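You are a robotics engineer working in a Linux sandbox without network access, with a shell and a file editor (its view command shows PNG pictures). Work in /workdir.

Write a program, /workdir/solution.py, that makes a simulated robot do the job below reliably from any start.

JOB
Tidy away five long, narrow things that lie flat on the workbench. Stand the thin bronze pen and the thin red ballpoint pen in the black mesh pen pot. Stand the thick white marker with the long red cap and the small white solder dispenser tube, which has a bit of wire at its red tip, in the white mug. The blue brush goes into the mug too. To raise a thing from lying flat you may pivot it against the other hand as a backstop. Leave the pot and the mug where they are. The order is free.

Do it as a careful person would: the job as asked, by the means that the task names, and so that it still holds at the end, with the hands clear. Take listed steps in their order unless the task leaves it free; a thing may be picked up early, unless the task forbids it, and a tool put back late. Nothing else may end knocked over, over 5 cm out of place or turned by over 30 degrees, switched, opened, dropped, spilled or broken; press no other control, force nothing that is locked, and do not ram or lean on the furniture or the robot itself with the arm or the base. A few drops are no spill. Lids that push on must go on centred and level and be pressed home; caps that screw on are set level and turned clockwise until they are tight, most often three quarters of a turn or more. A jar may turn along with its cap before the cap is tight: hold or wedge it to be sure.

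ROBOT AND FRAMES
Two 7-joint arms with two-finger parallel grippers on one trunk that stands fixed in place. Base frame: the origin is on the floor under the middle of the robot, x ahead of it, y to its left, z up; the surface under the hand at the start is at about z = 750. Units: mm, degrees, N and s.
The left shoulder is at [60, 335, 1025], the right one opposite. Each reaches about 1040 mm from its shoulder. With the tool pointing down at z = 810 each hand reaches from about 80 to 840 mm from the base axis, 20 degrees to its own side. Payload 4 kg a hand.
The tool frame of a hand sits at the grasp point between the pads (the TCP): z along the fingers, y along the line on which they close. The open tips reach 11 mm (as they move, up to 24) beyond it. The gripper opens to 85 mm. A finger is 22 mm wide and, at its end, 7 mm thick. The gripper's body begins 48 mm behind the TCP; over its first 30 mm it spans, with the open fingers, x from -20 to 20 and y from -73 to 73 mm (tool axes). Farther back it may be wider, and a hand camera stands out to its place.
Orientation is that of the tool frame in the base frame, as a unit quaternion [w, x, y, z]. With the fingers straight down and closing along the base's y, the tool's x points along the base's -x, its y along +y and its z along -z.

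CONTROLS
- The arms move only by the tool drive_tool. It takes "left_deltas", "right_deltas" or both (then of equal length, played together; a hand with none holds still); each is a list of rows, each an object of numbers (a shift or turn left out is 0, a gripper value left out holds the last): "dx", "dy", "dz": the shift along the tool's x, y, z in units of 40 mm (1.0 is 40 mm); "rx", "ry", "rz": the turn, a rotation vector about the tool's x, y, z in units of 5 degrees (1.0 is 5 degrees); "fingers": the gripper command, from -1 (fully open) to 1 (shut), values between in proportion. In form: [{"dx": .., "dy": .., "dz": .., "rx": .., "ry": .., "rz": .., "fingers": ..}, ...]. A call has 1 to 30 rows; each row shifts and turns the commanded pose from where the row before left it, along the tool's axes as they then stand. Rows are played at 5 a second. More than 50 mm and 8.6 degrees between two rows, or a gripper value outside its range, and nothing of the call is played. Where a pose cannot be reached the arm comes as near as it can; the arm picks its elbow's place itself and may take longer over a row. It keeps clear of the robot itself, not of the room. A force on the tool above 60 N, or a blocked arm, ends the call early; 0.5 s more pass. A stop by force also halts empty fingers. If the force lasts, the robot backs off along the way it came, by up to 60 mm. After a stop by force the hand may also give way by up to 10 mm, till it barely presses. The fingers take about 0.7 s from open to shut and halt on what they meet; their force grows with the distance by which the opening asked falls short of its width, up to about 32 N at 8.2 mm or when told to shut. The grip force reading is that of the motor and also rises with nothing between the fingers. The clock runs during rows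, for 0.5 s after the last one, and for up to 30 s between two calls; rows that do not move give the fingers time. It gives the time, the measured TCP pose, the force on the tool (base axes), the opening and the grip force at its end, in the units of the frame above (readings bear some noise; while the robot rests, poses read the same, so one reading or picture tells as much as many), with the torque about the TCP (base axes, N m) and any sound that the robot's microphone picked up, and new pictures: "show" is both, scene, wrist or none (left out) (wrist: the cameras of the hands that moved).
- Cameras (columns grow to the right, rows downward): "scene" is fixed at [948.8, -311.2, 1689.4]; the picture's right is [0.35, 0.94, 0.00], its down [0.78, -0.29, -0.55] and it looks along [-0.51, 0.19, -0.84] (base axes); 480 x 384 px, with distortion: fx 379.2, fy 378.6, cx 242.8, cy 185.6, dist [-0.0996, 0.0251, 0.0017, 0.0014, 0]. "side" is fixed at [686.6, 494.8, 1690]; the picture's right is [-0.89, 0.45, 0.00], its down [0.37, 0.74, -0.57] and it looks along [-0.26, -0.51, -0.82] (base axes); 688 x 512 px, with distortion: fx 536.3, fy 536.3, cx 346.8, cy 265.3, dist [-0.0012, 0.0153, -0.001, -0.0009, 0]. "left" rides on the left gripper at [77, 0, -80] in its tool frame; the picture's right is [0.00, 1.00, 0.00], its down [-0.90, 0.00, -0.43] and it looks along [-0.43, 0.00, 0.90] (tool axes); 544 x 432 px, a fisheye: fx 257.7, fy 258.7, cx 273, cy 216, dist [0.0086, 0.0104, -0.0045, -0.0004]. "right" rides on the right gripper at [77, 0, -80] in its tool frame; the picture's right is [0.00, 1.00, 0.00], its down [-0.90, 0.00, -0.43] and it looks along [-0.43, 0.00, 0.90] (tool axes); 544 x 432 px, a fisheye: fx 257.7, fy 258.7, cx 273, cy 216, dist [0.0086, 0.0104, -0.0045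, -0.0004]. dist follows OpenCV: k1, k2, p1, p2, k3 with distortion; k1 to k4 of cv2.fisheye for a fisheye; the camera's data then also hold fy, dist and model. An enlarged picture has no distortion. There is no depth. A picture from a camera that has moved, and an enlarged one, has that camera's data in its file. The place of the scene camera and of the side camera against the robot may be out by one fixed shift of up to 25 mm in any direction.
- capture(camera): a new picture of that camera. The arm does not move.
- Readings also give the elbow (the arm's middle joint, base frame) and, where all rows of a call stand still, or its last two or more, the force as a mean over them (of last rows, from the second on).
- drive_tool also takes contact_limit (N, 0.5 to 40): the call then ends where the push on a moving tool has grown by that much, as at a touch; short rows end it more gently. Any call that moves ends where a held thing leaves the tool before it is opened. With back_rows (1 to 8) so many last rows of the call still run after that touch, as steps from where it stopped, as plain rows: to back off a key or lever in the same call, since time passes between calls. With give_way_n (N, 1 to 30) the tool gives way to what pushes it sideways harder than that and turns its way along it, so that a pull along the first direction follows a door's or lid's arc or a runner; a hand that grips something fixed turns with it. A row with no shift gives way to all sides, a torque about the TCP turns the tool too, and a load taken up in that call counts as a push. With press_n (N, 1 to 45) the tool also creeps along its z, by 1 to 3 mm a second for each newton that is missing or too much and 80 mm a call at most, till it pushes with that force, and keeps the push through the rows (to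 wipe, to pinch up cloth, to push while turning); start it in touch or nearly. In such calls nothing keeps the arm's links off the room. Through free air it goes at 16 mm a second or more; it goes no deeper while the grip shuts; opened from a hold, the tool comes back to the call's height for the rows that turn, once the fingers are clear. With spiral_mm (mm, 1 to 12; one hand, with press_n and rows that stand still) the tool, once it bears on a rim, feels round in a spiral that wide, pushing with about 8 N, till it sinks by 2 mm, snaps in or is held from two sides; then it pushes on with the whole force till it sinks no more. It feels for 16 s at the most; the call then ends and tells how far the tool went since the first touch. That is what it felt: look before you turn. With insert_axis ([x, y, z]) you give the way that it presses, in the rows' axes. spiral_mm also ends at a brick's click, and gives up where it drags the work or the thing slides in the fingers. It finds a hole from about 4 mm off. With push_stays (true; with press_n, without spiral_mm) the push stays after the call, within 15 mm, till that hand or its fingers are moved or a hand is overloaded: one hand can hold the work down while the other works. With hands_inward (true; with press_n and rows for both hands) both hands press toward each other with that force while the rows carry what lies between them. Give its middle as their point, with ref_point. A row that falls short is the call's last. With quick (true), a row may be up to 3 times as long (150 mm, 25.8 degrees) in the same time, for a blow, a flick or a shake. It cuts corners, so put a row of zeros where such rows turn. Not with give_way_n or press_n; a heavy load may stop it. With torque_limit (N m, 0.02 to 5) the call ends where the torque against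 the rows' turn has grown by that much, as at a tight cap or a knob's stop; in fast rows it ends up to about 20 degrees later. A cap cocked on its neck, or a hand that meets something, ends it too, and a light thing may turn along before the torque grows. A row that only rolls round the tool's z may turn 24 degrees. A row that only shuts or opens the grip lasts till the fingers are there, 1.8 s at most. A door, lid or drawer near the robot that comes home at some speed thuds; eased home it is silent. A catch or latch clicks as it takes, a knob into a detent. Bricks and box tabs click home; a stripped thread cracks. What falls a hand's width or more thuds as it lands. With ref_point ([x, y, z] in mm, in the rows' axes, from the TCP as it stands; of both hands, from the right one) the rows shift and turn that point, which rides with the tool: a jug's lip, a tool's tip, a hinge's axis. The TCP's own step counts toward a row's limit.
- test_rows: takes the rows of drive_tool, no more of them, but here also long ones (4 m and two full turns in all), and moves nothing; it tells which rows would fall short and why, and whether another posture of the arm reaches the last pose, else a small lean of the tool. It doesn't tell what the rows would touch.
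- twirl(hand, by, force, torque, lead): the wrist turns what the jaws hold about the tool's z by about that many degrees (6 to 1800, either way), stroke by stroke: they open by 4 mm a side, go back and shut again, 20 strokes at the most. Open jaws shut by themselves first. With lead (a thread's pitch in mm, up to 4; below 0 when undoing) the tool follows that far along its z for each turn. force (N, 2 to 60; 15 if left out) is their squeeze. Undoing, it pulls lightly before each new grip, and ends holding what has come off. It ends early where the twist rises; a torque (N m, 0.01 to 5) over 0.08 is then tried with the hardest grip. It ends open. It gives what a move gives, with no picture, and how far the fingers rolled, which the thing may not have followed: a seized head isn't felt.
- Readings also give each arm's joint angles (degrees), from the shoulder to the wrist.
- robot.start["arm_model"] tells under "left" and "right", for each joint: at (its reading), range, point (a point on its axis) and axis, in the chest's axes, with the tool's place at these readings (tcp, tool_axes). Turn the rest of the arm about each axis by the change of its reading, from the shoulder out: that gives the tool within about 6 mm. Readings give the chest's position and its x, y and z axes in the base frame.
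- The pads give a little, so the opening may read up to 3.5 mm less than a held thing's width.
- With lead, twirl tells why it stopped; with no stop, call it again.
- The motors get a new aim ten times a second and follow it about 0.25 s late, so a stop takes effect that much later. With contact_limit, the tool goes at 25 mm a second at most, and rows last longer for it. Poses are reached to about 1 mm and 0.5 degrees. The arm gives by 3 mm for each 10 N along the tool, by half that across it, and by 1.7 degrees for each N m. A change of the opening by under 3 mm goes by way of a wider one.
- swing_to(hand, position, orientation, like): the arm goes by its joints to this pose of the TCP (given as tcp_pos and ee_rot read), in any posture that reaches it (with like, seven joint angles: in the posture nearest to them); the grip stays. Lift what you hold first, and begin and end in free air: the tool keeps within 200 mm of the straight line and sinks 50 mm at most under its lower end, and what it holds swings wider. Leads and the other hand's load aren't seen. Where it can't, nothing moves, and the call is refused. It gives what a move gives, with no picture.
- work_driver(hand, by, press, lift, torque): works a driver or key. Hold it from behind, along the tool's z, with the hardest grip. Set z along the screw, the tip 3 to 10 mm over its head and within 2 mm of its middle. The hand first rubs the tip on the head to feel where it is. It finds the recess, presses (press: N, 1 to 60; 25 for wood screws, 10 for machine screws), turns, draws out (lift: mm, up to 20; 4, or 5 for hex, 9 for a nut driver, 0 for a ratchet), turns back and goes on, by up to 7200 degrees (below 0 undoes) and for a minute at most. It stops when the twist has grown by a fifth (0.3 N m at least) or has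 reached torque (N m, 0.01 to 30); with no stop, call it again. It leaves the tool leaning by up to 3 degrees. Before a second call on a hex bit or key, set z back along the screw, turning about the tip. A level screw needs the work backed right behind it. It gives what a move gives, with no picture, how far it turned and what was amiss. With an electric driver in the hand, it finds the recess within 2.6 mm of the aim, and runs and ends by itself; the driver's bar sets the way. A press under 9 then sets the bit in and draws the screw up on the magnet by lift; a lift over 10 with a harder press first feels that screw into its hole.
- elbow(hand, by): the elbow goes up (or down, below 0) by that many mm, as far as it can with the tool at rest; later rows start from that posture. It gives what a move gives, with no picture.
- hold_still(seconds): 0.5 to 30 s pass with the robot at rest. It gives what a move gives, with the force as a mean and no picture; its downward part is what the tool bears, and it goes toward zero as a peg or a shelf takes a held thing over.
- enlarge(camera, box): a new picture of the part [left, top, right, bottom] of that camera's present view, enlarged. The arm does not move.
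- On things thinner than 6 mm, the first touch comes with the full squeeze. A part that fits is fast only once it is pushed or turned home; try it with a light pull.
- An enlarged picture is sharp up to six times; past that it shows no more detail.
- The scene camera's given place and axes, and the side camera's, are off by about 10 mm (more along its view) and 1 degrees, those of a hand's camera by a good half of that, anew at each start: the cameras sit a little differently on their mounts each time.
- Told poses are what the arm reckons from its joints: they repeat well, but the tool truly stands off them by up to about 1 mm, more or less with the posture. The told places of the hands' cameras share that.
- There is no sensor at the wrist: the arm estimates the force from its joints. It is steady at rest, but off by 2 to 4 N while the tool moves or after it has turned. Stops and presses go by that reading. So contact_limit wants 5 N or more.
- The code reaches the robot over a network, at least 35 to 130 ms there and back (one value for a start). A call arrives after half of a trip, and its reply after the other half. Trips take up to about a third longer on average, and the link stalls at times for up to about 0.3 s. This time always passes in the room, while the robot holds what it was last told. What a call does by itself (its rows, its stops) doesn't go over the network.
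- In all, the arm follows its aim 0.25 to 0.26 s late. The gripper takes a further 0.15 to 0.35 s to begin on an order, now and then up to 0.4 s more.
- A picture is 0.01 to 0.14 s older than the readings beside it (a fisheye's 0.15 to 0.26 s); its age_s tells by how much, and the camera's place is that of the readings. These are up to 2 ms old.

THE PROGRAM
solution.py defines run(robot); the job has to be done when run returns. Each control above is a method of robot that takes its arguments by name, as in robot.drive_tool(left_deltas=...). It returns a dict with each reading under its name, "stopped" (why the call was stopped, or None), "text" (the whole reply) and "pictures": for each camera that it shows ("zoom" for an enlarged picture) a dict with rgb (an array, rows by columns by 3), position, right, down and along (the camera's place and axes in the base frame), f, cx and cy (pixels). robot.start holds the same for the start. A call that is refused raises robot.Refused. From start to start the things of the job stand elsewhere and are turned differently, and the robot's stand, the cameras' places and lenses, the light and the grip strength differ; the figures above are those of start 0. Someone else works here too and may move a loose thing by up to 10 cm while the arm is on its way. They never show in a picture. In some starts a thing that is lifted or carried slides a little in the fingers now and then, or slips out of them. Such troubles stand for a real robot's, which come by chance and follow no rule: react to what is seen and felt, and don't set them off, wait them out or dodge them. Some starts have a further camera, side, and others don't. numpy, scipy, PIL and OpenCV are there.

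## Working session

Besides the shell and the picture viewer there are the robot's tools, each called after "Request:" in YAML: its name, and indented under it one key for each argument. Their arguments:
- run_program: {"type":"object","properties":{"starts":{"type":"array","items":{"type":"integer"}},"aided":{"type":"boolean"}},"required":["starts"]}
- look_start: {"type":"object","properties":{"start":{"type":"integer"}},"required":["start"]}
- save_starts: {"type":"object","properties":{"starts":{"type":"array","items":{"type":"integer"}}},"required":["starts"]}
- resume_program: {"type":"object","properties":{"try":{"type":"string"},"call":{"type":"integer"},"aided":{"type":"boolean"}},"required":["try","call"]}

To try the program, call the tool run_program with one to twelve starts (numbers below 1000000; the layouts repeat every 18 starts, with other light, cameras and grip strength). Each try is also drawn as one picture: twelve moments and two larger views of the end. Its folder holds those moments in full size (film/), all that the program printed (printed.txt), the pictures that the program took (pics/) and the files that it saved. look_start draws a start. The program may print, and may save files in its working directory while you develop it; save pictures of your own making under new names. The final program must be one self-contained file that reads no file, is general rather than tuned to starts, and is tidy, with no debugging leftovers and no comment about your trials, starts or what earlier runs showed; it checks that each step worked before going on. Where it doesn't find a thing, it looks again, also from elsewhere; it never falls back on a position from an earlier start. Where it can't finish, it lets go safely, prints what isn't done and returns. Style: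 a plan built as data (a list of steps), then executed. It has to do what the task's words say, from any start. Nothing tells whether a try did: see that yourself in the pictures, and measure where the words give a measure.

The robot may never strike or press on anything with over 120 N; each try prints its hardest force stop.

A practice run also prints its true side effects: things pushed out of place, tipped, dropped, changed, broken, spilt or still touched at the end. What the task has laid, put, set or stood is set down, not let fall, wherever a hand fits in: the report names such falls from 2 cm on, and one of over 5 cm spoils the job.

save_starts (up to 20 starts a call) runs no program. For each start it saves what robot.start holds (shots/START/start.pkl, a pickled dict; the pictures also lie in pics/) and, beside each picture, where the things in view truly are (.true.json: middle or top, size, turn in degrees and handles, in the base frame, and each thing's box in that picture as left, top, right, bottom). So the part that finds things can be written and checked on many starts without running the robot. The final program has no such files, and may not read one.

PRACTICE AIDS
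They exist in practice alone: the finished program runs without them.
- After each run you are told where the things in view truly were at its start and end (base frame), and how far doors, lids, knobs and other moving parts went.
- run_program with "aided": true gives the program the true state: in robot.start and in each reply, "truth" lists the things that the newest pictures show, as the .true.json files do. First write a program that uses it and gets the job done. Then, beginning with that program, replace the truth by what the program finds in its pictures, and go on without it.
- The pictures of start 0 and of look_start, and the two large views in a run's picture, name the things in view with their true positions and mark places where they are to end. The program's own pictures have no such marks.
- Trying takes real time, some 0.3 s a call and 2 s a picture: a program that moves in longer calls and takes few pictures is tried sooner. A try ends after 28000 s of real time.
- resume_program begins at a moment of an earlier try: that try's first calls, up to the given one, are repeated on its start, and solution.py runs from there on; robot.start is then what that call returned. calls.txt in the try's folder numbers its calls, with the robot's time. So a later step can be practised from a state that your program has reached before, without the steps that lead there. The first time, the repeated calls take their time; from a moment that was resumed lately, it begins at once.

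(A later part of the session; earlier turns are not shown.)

```bash
cd /workdir && ls -la . src dev runs && cat src/a_head.py src/b_arm.py src/c_world.py
```

```text
.:
total 108
drwxr-xr-x  9 agent agent  4096 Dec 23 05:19 .
drwxr-xr-x 22 root  root   4096 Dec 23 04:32 ..
drwxr-xr-x  2 agent agent  4096 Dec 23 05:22 dev
-rw-r--r--  1 agent agent   584 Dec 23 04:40 mont.py
-rw-r--r--  1 agent agent  4844 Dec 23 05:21 o1.txt
-rw-r--r--  1 agent agent  5087 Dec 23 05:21 o2.txt
drwxr-xr-x  2 agent agent  4096 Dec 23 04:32 pics
drwxr-xr-x 10 agent agent  4096 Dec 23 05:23 runs
drwxr-xr-x 20 agent agent  4096 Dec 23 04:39 shots
-rw-r--r--  1 agent agent 32395 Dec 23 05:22 solution.py
drwxr-xr-x  2 agent agent  4096 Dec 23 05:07 src
drwxr-xr-x  3 agent agent  4096 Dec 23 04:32 start0
-rw-r--r--  1 agent agent   607 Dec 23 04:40 summ.py
-rw-r--r--  1 agent agent   753 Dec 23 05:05 t1.py
-rw-r--r--  1 agent agent  1258 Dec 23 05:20 t2.py
-rw-r--r--  1 agent agent   822 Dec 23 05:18 t3.py
-rw-r--r--  1 agent agent   776 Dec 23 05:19 t3b.py
drwxr-xr-x  2 agent agent  4096 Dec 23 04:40 v

dev:
total 52
drwxr-xr-x 2 agent agent 4096 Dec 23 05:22 .
drwxr-xr-x 9 agent agent 4096 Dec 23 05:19 ..
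-rw-r--r-- 1 agent agent 2636 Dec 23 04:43 base.py
-rw-r--r-- 1 agent agent 1798 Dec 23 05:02 camgeo.py
-rw-r--r-- 1 agent agent 1510 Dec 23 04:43 e1.py
-rw-r--r-- 1 agent agent 1017 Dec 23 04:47 e2.py
-rw-r--r-- 1 agent agent 2765 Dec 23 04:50 e3.py
-rw-r--r-- 1 agent agent 1391 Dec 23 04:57 e4.py
-rw-r--r-- 1 agent agent 5046 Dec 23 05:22 job_aided.py
-rw-r--r-- 1 agent agent 1197 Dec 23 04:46 kin.py
-rw-r--r-- 1 agent agent  583 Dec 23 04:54 solve.py
-rw-r--r-- 1 agent agent  775 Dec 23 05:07 truthworld.py

runs:
total 40
drwxr-xr-x 10 agent agent 4096 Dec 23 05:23 .
drwxr-xr-x  9 agent agent 4096 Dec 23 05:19 ..
drwxr-xr-x  4 agent agent 4096 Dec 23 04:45 002_start0
drwxr-xr-x  4 agent agent 4096 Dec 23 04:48 003_start6
drwxr-xr-x  4 agent agent 4096 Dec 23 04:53 004_start0
drwxr-xr-x  4 agent agent 4096 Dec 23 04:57 005_start0
drwxr-xr-x  4 agent agent 4096 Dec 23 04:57 005_start4
drwxr-xr-x  4 agent agent 4096 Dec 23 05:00 006_start0
drwxr-xr-x  4 agent agent 4096 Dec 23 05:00 006_start18
drwxr-xr-x  4 agent agent 4096 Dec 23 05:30 007_start0

src:
total 48
drwxr-xr-x 2 agent agent 4096 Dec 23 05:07 .
drwxr-xr-x 9 agent agent 4096 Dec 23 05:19 ..
-rw-r--r-- 1 agent agent 5416 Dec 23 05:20 a_head.py
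-rw-r--r-- 1 agent agent 6043 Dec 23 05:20 b_arm.py
-rw-r--r-- 1 agent agent 1622 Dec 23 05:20 c_world.py
-rw-r--r-- 1 agent agent 8480 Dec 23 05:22 d_plan.py
-rw-r--r-- 1 agent agent 5013 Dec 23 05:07 e_hands.py
"""Stand two pens in the pen pot, and the solder tube, the marker and the brush in the mug.

A lying thing is gripped near one end with the hand leaning back over that end. A quarter turn about
the closing line then brings it upright, and it is lowered into its cup until it stands on the bottom.
Lengths are in mm and angles in degrees, in the base frame.
"""
from dataclasses import dataclass, replace
from functools import lru_cache
from itertools import islice, product

import cv2
import numpy as np
from scipy.optimize import least_squares, minimize
from scipy.spatial.transform import Rotation

PLAN = [
    ("survey",),
    ("stand", "solder tube", "mug"),
    ("stand", "marker", "mug"),
    ("stand", "brush", "mug"),
    ("stand", "red pen", "pot"),
    ("stand", "bronze pen", "pot"),
    ("check",),
]


@dataclass(frozen=True)
class Kind:
    """A long thing. Places on it are measured from its middle, positive toward its head."""
    length: float
    width: float
    height: float   # of its axis over the bench, when it lies
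    grips: tuple    # places to hold it for standing it up, best first; the nearer end goes on top
    middle: float   # where to hold it for laying it elsewhere
    parts: tuple    # (from, to, width, colour)
    stances: tuple = ((0, 0),)  # ways to let it go in the cup: lean away from the wrist, height over the floor

    @property
    def places(self):
        return np.linspace(-0.49, 0.49, 21) * self.length

    @property
    def radii(self):
        """The radius at each of the places; beyond the coloured parts are only tips and wire."""
        radii = np.full(len(self.places), 2.5)
        for first, last, width, _ in self.parts:
            radii[(self.places >= first - 2) & (self.places <= last + 2)] = width / 2
        return radii


KINDS = {
    "solder tube": Kind(125, 16, 8, (7, 2), -24, ((-62, 14, 16, "white"), (14, 21, 10, "red")),
                        ((8, 0), (14, 0), (14, 5), (14, 10))),
    "marker": Kind(135, 18, 9, (38, -38, 46, -46, 28, -28), 0,
                   ((-67, -58, 16, "red"), (-58, 19, 16, "white"), (21, 67, 18, "red"))),
    "brush": Kind(142, 14, 9, (44, -42, -50, 52, -32), -20,
                  ((-70, -15, 13, "blue"), (-15, 22, 8, "blue"), (22, 70, 12, "blue"))),
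    "red pen": Kind(142, 10, 5, (-36, 36, -45, 44, -26, 26), 0,
                    ((-62, -22, 10, "red"), (-22, 18, 10, "red"), (18, 52, 10, "black"))),
    "bronze pen": Kind(130, 10, 5, (32, -32, 40, -24, 24), 0,
                       ((-55, -15, 9, "bronze"), (-15, 25, 10, "bronze"), (25, 64, 10, "bronze"))),
}


@dataclass(frozen=True)
class CupKind:
    outer: float
    inner: float
    floor: float    # heights over the bench
    rim: float
    handle: float   # how far a handle reaches from the axis


CUPS = {"mug": CupKind(39, 35, 9, 97, 78), "pot": CupKind(40, 37.5, 4, 98, 0)}

BENCH = 750.0
CRUISE = 1010.0     # a TCP this high passes over everything on the near part of the bench
TIP = 24.4          # how far the nearly shut finger tips reach beyond the TCP
UP = np.array([0.0, 0.0, 1.0])
SIDE = {"left": 1, "right": -1}


class Trouble(Exception):
    """A step did not work as planned."""


# ---------------------------------------------------------------- geometry

def heading(azimuth):
    return np.array([np.cos(np.radians(azimuth)), np.sin(np.radians(azimuth)), 0.0])


def azimuth_of(v):
    return float(np.degrees(np.arctan2(v[1], v[0])))


def wrap(angle):
    return (angle + 180) % 360 - 180


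def unit(v):
    return v / np.linalg.norm(v, axis=-1, keepdims=True)


def level(v):
    return v * [1, 1, 0]


@dataclass(frozen=True)
class Pose:
    """A tool pose whose closing line is level. The hand camera is on the side `azimuth`; a positive
    tilt swings the fingers from straight down toward that side."""
    p: np.ndarray
    azimuth: float
    tilt: float

    @property
    def axes(self):
        d, t = heading(self.azimuth), np.radians(self.tilt)
        return np.column_stack([np.cos(t) * d + np.sin(t) * UP, [d[1], -d[0], 0], np.sin(t) * d - np.cos(t) * UP])

    def shifted(self, by):
        return replace(self, p=self.p + by)

    def at_height(self, z):
        return self.shifted((z - self.p[2]) * UP)

    def placed(self, local, point):
        """The same orientation, with the tool's point `local` at `point`."""
        return replace(self, p=point - self.axes @ local)

    def to_base(self, local):
        return self.p + local @ self.axes.T

    def to_tool(self, point):
        return (point - self.p) @ self.axes


def path_through(poses, step=30.0, turn=6.0):
    """Even steps along straight legs through the poses, without the first."""
    path = []
    for a, b in zip(poses, poses[1:]):
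        spin, tip = b.azimuth - a.azimuth, b.tilt - a.tilt
        count = int(np.ceil(max(np.linalg.norm(b.p - a.p) / step, np.hypot(spin, tip) / turn, 1e-6)))
        path += [Pose(a.p + (b.p - a.p) * u, a.azimuth + spin * u, a.tilt + tip * u)
                 for u in np.arange(1, count + 1) / count]
    return path


@dataclass(frozen=True)
class Thing:
    name: str
    centre: np.ndarray
    axis: np.ndarray    # toward its head

    @property
    def kind(self):
        return KINDS[self.name]

    def at(self, places):
        return self.centre + np.multiply.outer(places, self.axis)

    @property
    def spine(self):
        return self.at(self.kind.places)


# ---------------------------------------------------------------- the robot's shape and reach

class Arm:
    """Kinematics of one arm. Joint angles are in degrees."""

    def __init__(self, start, hand):
        model = start["arm_model"][hand]
        origin, chest = np.array(start["chest position"]), np.array(start["chest axes"])
        self.side = SIDE[hand]
        self.zero, self.limits = np.array(model["at"]), np.array(model["range"])
        self.points, self.axes = origin + np.array(model["point"]) @ chest, unit(np.array(model["axis"]) @ chest)
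        self.tcp = origin + np.array(model["tcp"]) @ chest
        self.tool = Rotation.from_matrix((np.array(model["tool_axes"]) @ chest).T).as_matrix()
        self.skew = np.array([np.cross(np.eye(3), axis) for axis in self.axes])
        self.shoulder = self.points[1]

    def forward(self, q):
        """TCP, tool axes, and a point and the axis of each joint."""
        angle = np.radians(q - self.zero)[:, None, None]
        turns = np.eye(3) + np.sin(angle) * self.skew + (1 - np.cos(angle)) * self.skew @ self.skew
        turn, shift, points, axes = np.eye(3), np.zeros(3), np.empty((7, 3)), np.empty((7, 3))
        for i in range(7):
            points[i], axes[i] = turn @ self.points[i] + shift, turn @ self.axes[i]
            turn = turn @ turns[i]
            shift = points[i] - turn @ self.points[i]
        return turn @ self.tcp + shift, turn @ self.tool, points, axes

    def inverse(self, q, pose):
        """The joints that reach a nearby pose by the least motion, as the arm's own controller does."""
        goal = pose.axes
        for _ in range(12):
            p, tool, points, axes = self.forward(q)
            turn = goal @ tool.T
            error = np.r_[(pose.p - p) / 1000, (turn - turn.T)[[2, 0, 1], [1, 2, 0]] / 2]
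            if np.abs(error).max() < 3e-4:
                return q
            jacobian = np.vstack([np.cross(axes, (p - points) / 1000).T, axes.T])
            step = np.degrees(jacobian.T @ np.linalg.solve(jacobian @ jacobian.T + 1e-5 * np.eye(6), error))
            q = q + step * min(1, 15 / np.abs(step).max())
        return None

    def room(self, q):
        """Degrees left to the nearest joint limit, or to a straight elbow."""
        return min((q - self.limits[:, 0]).min(), (self.limits[:, 1] - q).min(), q[3] - 12)

    def upright(self, q):
        """Whether the elbow is high and on its own side, clear of the bench and of the other arm."""
        elbow = self.forward(q)[2][3]
        return elbow[2] > BENCH + 340 and 120 < self.side * elbow[1] < 690

    def follow(self, q, path, margin=4.0):
        """The joints at the end of a path and the least room on the way; None if it can't be followed."""
        least = 90.0
        for pose in path:
            before, q = q, self.inverse(q, pose)
            if q is None or np.abs(q - before).max() > 25:
                return None
            least = min(least, self.room(q))
            if least < min(margin, self.room(before)) or not self.upright(q):
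                return None
        return q, least

    def postures(self, pose, near=None):
        """Elbow-up postures that reach a pose, the most comfortable first."""
        yaw = azimuth_of(pose.p - self.shoulder) * self.axes[0, 2]
        found = []
        for swivel, lap in product((0, -40, 40), (0, -360, 360)):
            q = np.array([yaw + 0.95 * swivel, 30, swivel, 90, 0, 60, 0])
            p, tool = self.forward(q)[:2]
            first = azimuth_of(tool[:, 0])
            spin = wrap(pose.azimuth - first) + lap
            if abs(spin) > 235:
                continue
            for between in path_through([Pose(p, first, 0), Pose(pose.p, first + spin, pose.tilt)], 80, 20):
                q = self.inverse(q, between)
                if q is None:
                    break
            if q is not None and self.room(q) > 4 and self.upright(q):
                found.append(q)
        return sorted(found, key=lambda q: -min(self.room(q), 20) + (0 if near is None else np.abs(q - near).max() / 15))


@lru_cache(maxsize=None)
def hand_points(opening):
    """Points all over the gripper and the wrist, in the tool frame."""
    y = opening / 2
    boxes = [
        (-11, 11, y, y + 7.5, -14, TIP), (-7, 7, y + 7.5, y + 14, -14, 18), (-14, 14, y, y + 23, -33, -16),
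        (-14, 14, y + 23, y + 29, -33, -20),
        (-20, 20, y, y + 12, -48, -18), (-14, 14, y + 12, y + 38, -46, -33), (-14, 14, 30, min(y + 47, 70), -58, -46),
        (-14, 14, 40, 68, -80, -58), (-20, 20, 0, 42, -103, -48), (-53, -30, 0, 17, -121, -85),
        (62, 97, 0, 15, -117, -84), (38, 77, 0, 45, -165, -139),
    ]
    parts = [np.array(list(product(*[np.linspace(a, b, 2 + int((b - a) // 12)) for a, b in zip(box[::2], box[1::2])])))
             for box in boxes]
    parts.append(np.array([(38 if z > -260 else 50) * heading(a) + z * UP
                           for a in range(0, 181, 20) for z in range(-103, -350, -16)]))
    half = np.vstack(parts)
    return np.vstack([half, half * [1, -1, 1]])


def gaps(points, rings):
    """Distance, up to 40, from each point to the nearest of some upright rings: x, y, inner and outer radius, top."""
    result = np.full(len(points), 40.0)
    low = points[:, 2] < rings[:, 4].max() + 40
    if low.any():
        points = points[low]
        reach = rings[:, 3:4] + 40
        rings = rings[(rings[:, 4] > points[:, 2].min() - 40) & (rings[:, :2] > points[:, :2].min(0) - reach).all(1)
                      & (rings[:, :2] < points[:, :2].max(0) + reach).all(1)]
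        radius = np.sqrt((points[:, :1] - rings[:, 0]) ** 2 + (points[:, 1:2] - rings[:, 1]) ** 2)
        beside, over = np.maximum(radius - rings[:, 3], rings[:, 2] - radius), points[:, 2:] - rings[:, 4]
        apart = np.where((beside > 0) & (over > 0), np.sqrt(beside ** 2 + over ** 2), np.maximum(beside, over))
        result[low] = apart.min(axis=1, initial=40.0)
    return result


def gap(points, rings):
    return float(gaps(points, rings).min())


# ---------------------------------------------------------------- what is known of the bench

class World:
    def __init__(self):
        self.cups = {}      # name -> axis on the floor, [x, y, 0]
        self.things = {}    # name -> Thing, where it was last seen
        self.inside = {}    # name -> the cup it stands in

    def rings(self, without=None):
        """The cups and the things as upright rings: x, y, inner and outer radius, top."""
        rows = []
        for name, (x, y, _) in self.cups.items():
            cup = CUPS[name]
            rows.append((x, y, cup.inner, cup.outer, BENCH + cup.rim))
            if cup.handle:
                rows.append((x, y, cup.inner, cup.handle, BENCH + cup.rim - 8))
        for name, thing in self.things.items():
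            if name != without:
                rows += [(x, y, -1e3, radius, z + radius) for (x, y, z), radius in zip(thing.spine, thing.kind.radii)]
        return np.array(rows)

    def clutter_cost(self, points, thing):
        return 0.0

    def free_places(self, thing):
        """Ways to lay the thing on bare bench, the handiest first."""
        found = []
        rings = self.rings(without=thing.name)
        for x, y, azimuth in product(range(380, 640, 30), range(60, 480, 30), (90, -90)):
            spot = lying(thing.name, x, y, azimuth)
            clear = gap(spot.at(np.linspace(-70, 130, 15)), rings)
            if clear > 30:
                found.append((np.linalg.norm(spot.centre - thing.centre) - 5 * clear + (azimuth < 0) * 100, spot))
        return [spot for _, spot in sorted(found, key=lambda item: item[0])]
```

```bash
cd /workdir && cat src/d_plan.py src/e_hands.py
```

```text
# ---------------------------------------------------------------- planning

@dataclass(frozen=True)
class Hold:
    """A thing in a hand; `thing` is in the tool frame, `top` is +1 if its head is to go on top."""
    hand: str
    thing: Thing
    top: int

    @property
    def foot(self):
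        return self.thing.at(-self.top * self.thing.kind.length / 2)

    @property
    def upright_tilt(self):
        down = -self.top * self.thing.axis
        return np.degrees(np.arctan2(down[2], down[0])) - 90

    def seen_from(self, pose):
        return Thing(self.thing.name, pose.to_base(self.thing.centre), pose.axes @ self.thing.axis)


@dataclass(frozen=True)
class Pick:
    hold: Hold
    pose: Pose
    hover: Pose
    place: float
    cost: float


def lying(name, x, y, azimuth):
    return Thing(name, np.array([x, y, BENCH + KINDS[name].height]), heading(azimuth))


def open_width(name):
    return KINDS[name].width + 18


def release_width(name):
    return KINDS[name].width + 7


class Planner:
    """Chooses grips and paths that the arms can follow and that keep clear of what is known."""

    def __init__(self, arms, world):
        self.arms, self.world = arms, world

    def pick_at(self, thing, hand, place, top, tilt):
        """The grip with the pads' lower corner just over the bench, beside that place on the thing."""
        corner = level(thing.at(place)) + (BENCH + 0.8) * UP
        pose = Pose(corner, azimuth_of(-top * thing.axis), tilt).placed(np.array([-11.0, 0, TIP]), corner)
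        hold = Hold(hand, Thing(thing.name, pose.to_tool(thing.centre), thing.axis @ pose.axes), top)
        points = pose.to_base(hand_points(open_width(thing.name)))
        clear = gap(points, self.world.rings(without=thing.name))
        cost = np.inf if clear < 4 else 2 * max(0, 14 - clear) + self.world.clutter_cost(points, thing)
        return Pick(hold, pose, pose.shifted(105 * UP), place, cost)

    def picks(self, thing, choices):
        """Grips that are clear, the best first, from (place, top, tilt, cost) choices."""
        found = []
        for hand, (place, top, tilt, cost) in product(SIDE, choices):
            away = thing.at(place) - self.arms[hand].shoulder
            if SIDE[hand] * thing.centre[1] > -180 and np.linalg.norm(away) < 900:
                pick = self.pick_at(thing, hand, place, top, tilt)
                found.append(replace(pick, cost=pick.cost + cost + max(0, -SIDE[hand] * thing.centre[1]) / 15))
        return sorted((pick for pick in found if np.isfinite(pick.cost)), key=lambda pick: pick.cost)

    def standing_picks(self, thing):
        kind = thing.kind
        return self.picks(thing, [(place, 1 if place > kind.middle else -1, tilt, 3 * rank + cost)
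                                  for rank, place in enumerate(kind.grips) for tilt, cost in ((52, 0), (44, 3), (36, 12))])

    def reach(self, pick):
        """Postures at the hover pose from which the arm gets down to the thing."""
        arm = self.arms[pick.hold.hand]
        return [q for q in arm.postures(pick.hover) if arm.follow(q, path_through([pick.hover, pick.pose]))][:3]

    def carry_is_clear(self, hold, path):
        rings = self.world.rings(without=hold.thing.name)
        for pose in path:
            spine = hold.seen_from(pose).spine
            if (gap(pose.to_base(hand_points(open_width(hold.thing.name))), rings) < 3 or spine[:, 2].min() < BENCH + 25
                    or gap(spine, rings) < hold.thing.kind.width / 2 + 5):
                return False
        return True

    def set_downs(self, hold, cup):
        """For each side of the cup the best pose that stands the held thing in a free lane; the best first."""
        kind, centre = hold.thing.kind, self.world.cups[cup]
        rings, points = self.world.rings(without=hold.thing.name), hand_points(release_width(hold.thing.name))
        floor = centre + (BENCH + CUPS[cup].floor + 1) * UP
        spots = floor + np.array([r * heading(a) for r in (0, 6, 12, 17, 22) for a in range(0, 360, 20 if r > 6 else 60 if r else 360)])
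        outward, found = azimuth_of(centre - self.arms[hold.hand].shoulder), []
        for azimuth in range(-180, 180, 15):
            best = (np.inf, None)
            for lean, height in kind.stances:
                pose = Pose(floor, azimuth, hold.upright_tilt + lean).placed(hold.foot, height * UP)
                spines = spots[:, None] + hold.seen_from(pose).spine
                lanes = (gaps(spines.reshape(-1, 3), rings).reshape(len(spots), -1) - kind.radii).min(axis=1)
                for i in np.argsort(-lanes)[:12]:
                    cost = 3 * max(0, 9 - lanes[i]) + height
                    if cost >= best[0]:
                        break
                    clear = gap(pose.to_base(points) + spots[i], rings)
                    cost += 2 * max(0, 10 - clear)
                    if clear > 2 and cost < best[0]:
                        best = (cost, pose.shifted(spots[i]))
            if best[1]:
                found.append((best[0] + abs(abs(wrap(azimuth - outward)) - 100) / 15, best[1]))
        return [pose for _, pose in sorted(found, key=lambda item: item[0])]

    def carry(self, hold, start, q, downs):
        """A route from `start` to over the first of the set-down poses that has one, and that pose; or None."""
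        arm = self.arms[hold.hand]
        for down in downs:
            for lap in (0, -360, 360):
                spin = wrap(down.azimuth - start.azimuth) + lap
                if abs(spin) > 250:
                    continue
                end = replace(down, azimuth=start.azimuth + spin)
                over = end.shifted(150 * UP)
                raised = start.at_height(max(start.p[2], BENCH + 130))
                high = max(over.p[2], raised.p[2])
                midway = Pose((raised.p + over.p) / 2, start.azimuth + spin / 2, (start.tilt + end.tilt) / 2).at_height(high)
                away = level(midway.p - arm.shoulder)
                handy = midway.shifted(unit(away) * np.clip(np.linalg.norm(away), 470, 540) - away)
                for route in ([raised, handy, over], [raised, midway, over], [raised.at_height(high), handy, over]):
                    legs = path_through([start] + route)
                    if (arm.follow(q, legs + path_through([over, end, withdrawn(end), withdrawn(end).shifted(90 * UP)]))
                            and self.carry_is_clear(hold, [pose for pose in legs if pose.p[2] >= raised.p[2] - 1])):
                        return route, end
        return None

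    def standing(self, thing, cup, tries=14):
        """A pick and a posture from which the thing can be stood in the cup; None if there is none."""
        for pick in islice((pick for pick in self.standing_picks(thing) if self.reach(pick)), tries):
            downs = self.set_downs(pick.hold, cup)
            for q in self.reach(pick):
                if self.carry(pick.hold, pick.hover, q, downs):
                    return pick, q
        return None

    def relaying(self, thing, cup):
        """A pick from above, a posture and a pose that lays the thing where it can be stood up from."""
        middle = thing.kind.middle
        picks = self.picks(thing, [(middle + shift, top, tilt, abs(shift) / 4 + tilt / 4)
                                   for shift in (0, 14, -14, 28, -28) for top in (1, -1) for tilt in (0, 25)])
        for spot in islice(self.world.free_places(thing), 12):
            if not self.standing(spot, cup, tries=2):
                continue
            for pick in picks[:8]:
                hand = pick.hold.hand
                lay = self.pick_at(spot, hand, pick.place, pick.hold.top, pick.pose.tilt)
                for q, lap in product(self.reach(pick) if np.isfinite(lay.cost) else [], (0, -360, 360)):
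                    spin = wrap(lay.pose.azimuth - pick.pose.azimuth) + lap
                    end = replace(lay.pose, azimuth=pick.pose.azimuth + spin)
                    for height in (45, 160) if abs(spin) < 250 else ():
                        route = [pick.pose.shifted(height * UP), end.shifted(height * UP)]
                        if (self.carry_is_clear(pick.hold, path_through(route))
                                and self.arms[hand].follow(q, path_through([pick.hover, pick.pose, *route, end, end.shifted(105 * UP)]))):
                            return pick, q, route, end
        return None


def withdrawn(pose):
    return pose.shifted(-35 * pose.axes[:, 2] + 25 * UP)


# ---------------------------------------------------------------- moving the hands

class Hands:
    """Drives the arms, and keeps the last readings and the commanded poses."""

    def __init__(self, robot):
        self.robot, self.state = robot, robot.start
        self.arms = {hand: Arm(robot.start, hand) for hand in SIDE}
        self.aim = {hand: self.measured(hand) for hand in SIDE}

    def measured(self, hand):
        turn = Rotation.from_quat(np.roll(self.state[f"{hand}_ee_rot"], -1))
        return np.array(self.state[f"{hand}_tcp_pos"]), turn.as_matrix()

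    def pose(self, hand):
        p, axes = self.aim[hand]
        azimuth = azimuth_of(axes[:, 1]) + 90
        return Pose(p, azimuth, np.degrees(np.arctan2(axes[:, 2] @ heading(azimuth), -axes[2, 2])))

    def joints(self, hand):
        return np.array(self.state[f"{hand}_joint angles"])

    def opening(self, hand):
        return self.state[f"{hand}_opening"]

    def arrive(self, hand, reply, pose):
        """Note where a call has left the hand; return why it stopped short, if it did."""
        self.state = reply
        p, axes = self.measured(hand)
        short = np.linalg.norm(p - pose.p) > 6 or np.abs(axes - pose.axes).max() > 0.06
        stopped = reply["stopped"] or ("the arm fell short" if short else None)
        self.aim[hand] = (p, axes) if stopped else (pose.p, pose.axes)
        return stopped

    def drive(self, hand, poses, step=36.0, turn=7.5, **options):
        """Go through the poses on straight legs; return why the arm stopped short, if it did."""
        here = self.pose(hand)
        here = replace(here, azimuth=poses[0].azimuth + wrap(here.azimuth - poses[0].azimuth))
        path = path_through([here, *poses], step, turn)
        for first in range(0, len(path), 30):
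            (p, axes), rows = self.aim[hand], []
            for pose in path[first:first + 30]:
                shift = (pose.p - p) @ axes / 40
                spin = Rotation.from_matrix(axes.T @ pose.axes).as_rotvec(degrees=True) / 5
                rows.append(dict(zip(("dx", "dy", "dz", "rx", "ry", "rz"), map(float, [*shift, *spin]))))
                p, axes = pose.p, pose.axes
            stopped = self.arrive(hand, self.robot.drive_tool(**{f"{hand}_deltas": rows}, **options), pose)
            if stopped:
                return stopped
        return None

    def go(self, hand, *poses, **options):
        stopped = self.drive(hand, poses, **options)
        if stopped:
            raise Trouble(f"the {hand} hand did not get there: {stopped}")

    def fingers(self, hand, opening):
        self.state = self.robot.drive_tool(**{f"{hand}_deltas": [{"fingers": float(np.clip(1 - opening / 42.5, -1, 1))}]})

    def swing(self, hand, q):
        """Go to a posture by the joints, on a straight line in joint space."""
        arm, first = self.arms[hand], self.joints(hand)
        count = int(np.ceil(np.abs(q - first).max() / 70))
        for u in np.arange(1, count + 1) / max(count, 1):
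            between = first + (q - first) * u
            p, axes = arm.forward(between)[:2]
            reply = self.robot.swing_to(hand=hand, position=p.tolist(), like=between.tolist(),
                                        orientation=np.roll(Rotation.from_matrix(axes).as_quat(), 1).tolist())
            self.state, self.aim[hand] = reply, (p, axes)
            if reply["stopped"] or np.abs(self.joints(hand) - between).max() > 25:
                self.aim[hand] = self.measured(hand)
                raise Trouble(f"the {hand} arm did not swing as planned: {reply['stopped']}")

    def swing_is_clear(self, hand, first, last):
        """Whether the hand stays high, over the near part of the bench, on the way between two postures."""
        arm = self.arms[hand]
        for u in np.linspace(0, 1, 14)[1:-1]:
            q = first + (last - first) * u
            p, axes = arm.forward(q)[:2]
            points = p + hand_points(85)[::5] @ axes.T
            if points[:, 2].min() < BENCH + 175 or points[:, 0].min() < 110 or not arm.upright(q):
                return False
        return True

    def travel(self, hand, pose, q=None):
        """Take an empty hand to a pose by way of the cruising height, arriving in the posture `q`."""
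        arm = self.arms[hand]
        if self.pose(hand).p[2] < CRUISE - 5:
            self.go(hand, self.pose(hand).at_height(CRUISE))
        here = self.joints(hand)
        for goal in arm.postures(pose, near=here) if q is None else [q]:
            for height in (CRUISE, CRUISE + 60, CRUISE - 30, CRUISE + 120):
                high = pose.at_height(max(height, pose.p[2]))
                raised = arm.follow(goal, path_through([pose, high]))
                if raised and self.swing_is_clear(hand, here, raised[0]):
                    self.swing(hand, raised[0])
                    if high.p[2] > pose.p[2]:
                        self.go(hand, pose)
                    return
        raise Trouble(f"no clear way for the {hand} hand")
```

```bash
cd /workdir && cat dev/job_aided.py dev/truthworld.py dev/camgeo.py t2.py mont.py
```

```text
import pickle
class Job:
    def __init__(s,robot):
        s.robot=robot; s.hands=Hands(robot); s.world=World(); s.planner=Planner(s.hands.arms,s.world); s.log=[]
        s.T={}; s.note(robot.start)
        for h in SIDE: s.keep('start',h,robot.start['pictures'][h],robot.start)
    def note(s,r):
        s.T={t['name']:t for t in r.get('truth',[])}
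    def keep(s,tag,cam,pic,r,**k):
        s.log.append(dict(tag=tag,cam=cam,pic=pic,truth=[t for t in r.get('truth',[]) if t['name'] in NAMES.values()],state={a:v for a,v in s.hands.state.items() if a not in('pictures','text','truth','arm_model')},aim=s.hands.aim.get(cam),**k))
    def snap(s,h,tag,**k):
        r=s.robot.capture(camera=h); s.note(r); s.keep(tag,h,r['pictures'][h],r,**k); return r
    def tell(s,n,tag):
        t=s.T.get(NAMES[n]); print(f'   {tag} t={s.hands.state["t"]}',t and (t['centre'],t['yaw'],t['tilt'],t['foot_top_z']))
    def park(s,h):
        p=Pose(np.array([280,600*SIDE[h],1100.]),-30*SIDE[h],0)
        if np.linalg.norm(s.hands.pose(h).p-p.p)>20: s.hands.travel(h,p)
    def survey(s):
        from_truth(s.world,s.robot.start['truth'])
        for h,views in (('right',[(440,-150,90,5),(600,-380,20,22),(560,-120,0,15)]),('left',[(440,130,-90,5),(480,380,-20,12),(540,90,0,15)])):
            for x,y,az,t in views:
                s.hands.travel(h,Pose(np.array([x,y,1030.]),az,t)); from_truth(s.world,s.snap(h,'survey')['truth'])
            if h=='right': s.park(h)
    def take(s,pick,q):
        H=s.hands; h=pick.hold.hand; n=pick.hold.thing.name
        s.park('left' if h=='right' else 'right')
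        H.travel(h,pick.hover,q); H.fingers(h,open_width(n)); r=s.snap(h,'hover',name=n); s.tell(n,'hover')
        old=s.world.things[n]; from_truth(s.world,r['truth'])
        if np.linalg.norm(s.world.things[n].centre-old.centre)>6: raise Trouble('moved')
        H.go(h,pick.pose.shifted(12*UP)); st=H.drive(h,[pick.pose],step=3,contact_limit=6)
        if st: print('   touch',st,H.pose(h).p-pick.pose.p)
        H.fingers(h,0); print('   grip',H.opening(h),H.state[h+'_grasp_force'],H.state[h+'_wrist_force'])
        if H.opening(h)<3: raise Trouble('empty')
    def held(s,hold,tag):
        h=hold.hand; s.snap(h,tag,name=hold.thing.name,hold=(hold.thing.centre,hold.thing.axis,hold.top)); t=s.T.get(NAMES[hold.thing.name])
        print('  ',tag,s.hands.opening(h),t and (s.hands.pose(h).to_tool(np.array(t['centre']))-hold.thing.centre).round(),t and (t['tilt'],t['foot_top_z']))
    def attempt(s,n,cup):
        H=s.hands; P=s.planner; th=s.world.things[n]; r=P.standing(th,cup)
        if not r or (n=='solder tube' and r[0].pose.tilt<40 and not getattr(s,'re',0)):
            s.re=1
            pick,q,route,end=P.relaying(th,cup); h=pick.hold.hand; print(n,'relay',h,pick.place,end)
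            s.take(pick,q); H.go(h,*route); s.held(pick.hold,'relay'); H.go(h,end.shifted(8*UP)); H.drive(h,[end],step=3,contact_limit=6); H.fingers(h,open_width(n)); H.go(h,end.shifted(105*UP))
            from_truth(s.world,s.snap(h,'laid',name=n)['truth']); s.tell(n,'laid')
            th=s.world.things[n]; r=P.standing(th,cup)
        pick,q=r; hold=pick.hold; h=hold.hand; print(n,h,pick.place,pick.pose.tilt,round(pick.pose.azimuth))
        s.take(pick,q); H.go(h,pick.hover); s.held(hold,'lifted')
        route,end=P.carry(hold,pick.hover,H.joints(h),P.set_downs(hold,cup))
        H.go(h,*route); s.held(hold,'over'); print('   end',end,'foot',(end.to_base(hold.foot)-s.world.cups[cup]).round(),'lean',end.tilt-hold.upright_tilt)
        H.go(h,end.shifted(100*UP)); st=H.drive(h,[end],step=5,contact_limit=5)
        if st: print('   touch',st,H.pose(h).p-end.p)
        s.held(hold,'down'); H.fingers(h,release_width(n)); print('   open',H.opening(h))
        w=withdrawn(end); H.go(h,w,w.shifted(90*UP),step=15); s.snap(h,'after',name=n); s.tell(n,'after')
        s.world.things[n]=hold.seen_from(end); s.world.inside[n]=cup
        H.fingers(h,85); c=s.world.cups[cup]
        view=Pose(c,end.azimuth,0).placed(np.array([77,0,-81.]),c+1070*UP)
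        H.go(h,view); s.snap(h,'top',name=n); s.tell(n,'top')
        r=s.robot.enlarge(camera=h,box=[193,15,353,175]); s.keep('topzoom',h,r['pictures']['zoom'],r,name=n)
    def stand(s,n,cup):
        for i in range(4):
            try: s.attempt(n,cup); return
            except Trouble as e:
                print('TROUBLE',n,e,s.hands.state['t'],[s.hands.pose(h) for h in SIDE])
                for h in SIDE:
                    s.hands.fingers(h,40); s.hands.go(h,s.hands.pose(h).at_height(max(CRUISE,s.hands.pose(h).p[2])))
                    from_truth(s.world,s.snap(h,'trouble')['truth']); s.tell(n,'lost')
                from_truth(s.world,s.robot.capture(camera='scene')['truth'])
    def check(s):
        for h in SIDE: s.park(h)
def run(robot):
    np.set_printoptions(suppress=True,precision=1,linewidth=150)
    j=Job(robot)
    try:
        for step in PLAN: getattr(j,step[0])(*step[1:])
    finally:
        pickle.dump(j.log,open('log.pkl','wb')); print(' '*3000)
NAMES={"solder tube":"solder wire dispenser","marker":"marker pen","brush":"antistatic brush","red pen":"pen","bronze pen":"bronze pen","mug":"mug","pot":"pen pot"}
def from_truth(world,T):
    T={t['name']:t for t in T}
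    for n,tn in NAMES.items():
        t=T.get(tn)
        if t is None: continue
        c=np.array(t['centre'])
        if n=='mug': world.cups[n]=level(c-19*heading(t['yaw']))
        elif n=='pot': world.cups[n]=level(c)
        elif n not in world.inside and c[2]<775:
            az=t['yaw']+(90 if n in('solder tube','bronze pen') else 0)
            world.things[n]=lying(n,c[0],c[1],az)
def load_truth(s):
    import glob,json
    T=[]
    for f in glob.glob(f'/workdir/shots/{s}/pics/*.true.json'): T+=json.load(open(f))['things']
    return T
import numpy as np, cv2
def project(c,P):
    P=np.asarray(P,float); R=np.array([c['right'],c['down'],c['along']]); X=(P-np.asarray(c['position']))@R.T
    d=c.get('dist'); m=c.get('model')
    if m=='fisheye':
        r=np.hypot(X[...,0],X[...,1])+1e-9; t=np.arctan2(r,X[...,2]); t2=t*t
        s=t*(1+t2*(d[0]+t2*(d[1]+t2*(d[2]+t2*d[3]))))/r; x=X[...,0]*s;y=X[...,1]*s
    else:
        x=X[...,0]/X[...,2];y=X[...,1]/X[...,2]
        if d is not None:
            r2=x*x+y*y; k=1+r2*(d[0]+r2*(d[1]+r2*d[4]))
            x,y=x*k+2*d[2]*x*y+d[3]*(r2+2*x*x),y*k+d[2]*(r2+2*y*y)+2*d[3]*x*y
    return np.stack([c['cx']+c['f']*x,c['cy']+c.get('fy',c['f'])*y],-1)
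def ray(c,uv):
    uv=np.asarray(uv,float); x=(uv[...,0]-c['cx'])/c['f']; y=(uv[...,1]-c['cy'])/c.get('fy',c['f']); d=c.get('dist')
    if c.get('model')=='fisheye':
        r=np.hypot(x,y)+1e-9; t=r.copy()
        for _ in range(6): t2=t*t; t=r/(1+t2*(d[0]+t2*(d[1]+t2*(d[2]+t2*d[3]))))
        v=np.stack([x/r*np.sin(t),y/r*np.sin(t),np.cos(t)],-1)
    else: v=np.stack([x,y,np.ones_like(x)],-1)
    v=v@np.array([c['right'],c['down'],c['along']]); return v/np.linalg.norm(v,axis=-1,keepdims=True)
def tri(obs):
    A=0;b=0
    for c,uv in obs:
        v=ray(c,uv); M=np.eye(3)-np.outer(v,v); A=A+M; b=b+M@c['position']
    return np.linalg.solve(A,b)
def strip(c,ctr,az,L=170,W=40,k=5,z=None):
    d=np.array([np.cos(np.radians(az)),np.sin(np.radians(az)),0]); n=np.array([d[1],-d[0],0])
    U,V=np.meshgrid(np.arange(-L/2,L/2,1/k),np.arange(-W/2,W/2,1/k))
    uv=project(c,np.array(ctr)+U[...,None]*d+V[...,None]*n).astype(np.float32)
    t=cv2.remap(c['rgb'],uv[...,0],uv[...,1],cv2.INTER_CUBIC)[...,::-1].copy()
    for u in range(-80,81,10): cv2.line(t,(int((u+L/2)*k),0),(int((u+L/2)*k),25 if u==0 else 12),(0,0,0))
    return t
import pickle,time,sys
for f in ('src/a_head.py','src/b_arm.py','src/c_world.py','src/d_plan.py','src/e_hands.py','dev/truthworld.py'): exec(open(f).read())
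np.set_printoptions(suppress=True,precision=0,linewidth=150)
for s in map(int,sys.argv[1:]):
    st=pickle.load(open(f'shots/{s}/start.pkl','rb')); w=World(); from_truth(w,load_truth(s))
    pl=Planner({h:Arm(st,h) for h in SIDE},w)
    for step in PLAN[1:-1]:
        _,n,cup=step; t=time.time(); th=w.things[n]; r=pl.standing(th,cup); msg=''
        if not r:
            r2=pl.relaying(th,cup)
            if r2:
                pk,q,route,end=r2; th=pk.hold.seen_from(end); msg=f'RELAY {pk.hold.hand} {pk.place} {pk.pose.tilt} h{route[0].p[2]:.0f} spin {end.azimuth-pk.pose.azimuth:.0f} to {th.centre}'; w.things[n]=th; r=pl.standing(th,cup)
        if r:
            pk,q=r; route,end=pl.carry(pk.hold,pk.hover,q,pl.set_downs(pk.hold,cup))
            print(s,n,pk.hold.hand,pk.place,pk.pose.tilt,f'cost {pk.cost:.0f} az {pk.pose.azimuth:.0f}->{end.azimuth:.0f} lean {end.tilt-pk.hold.upright_tilt:.0f} z {end.to_base(pk.hold.foot)[2]:.0f}',q,msg,f'{time.time()-t:.1f}s')
            w.things[n]=pk.hold.seen_from(end); w.inside[n]=cup
        else: print(s,n,'FAIL',msg,f'{time.time()-t:.1f}s')
import sys,cv2,numpy as np
def mont(files,cols,out,scale=1.0):
    ims=[cv2.imread(f) for f in files]
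    h=max(i.shape[0] for i in ims);w=max(i.shape[1] for i in ims)
    rows=(len(ims)+cols-1)//cols
    M=np.zeros((rows*h,cols*w,3),np.uint8)
    for k,i in enumerate(ims):
        M[k//cols*h:k//cols*h+i.shape[0],k%cols*w:k%cols*w+i.shape[1]]=i
    if scale!=1: M=cv2.resize(M,None,fx=scale,fy=scale,interpolation=cv2.INTER_CUBIC if scale>1 else cv2.INTER_AREA)
    cv2.imwrite(out,M)
if __name__=='__main__':
    mont(sys.argv[4:],int(sys.argv[2]),sys.argv[1],float(sys.argv[3]))
```

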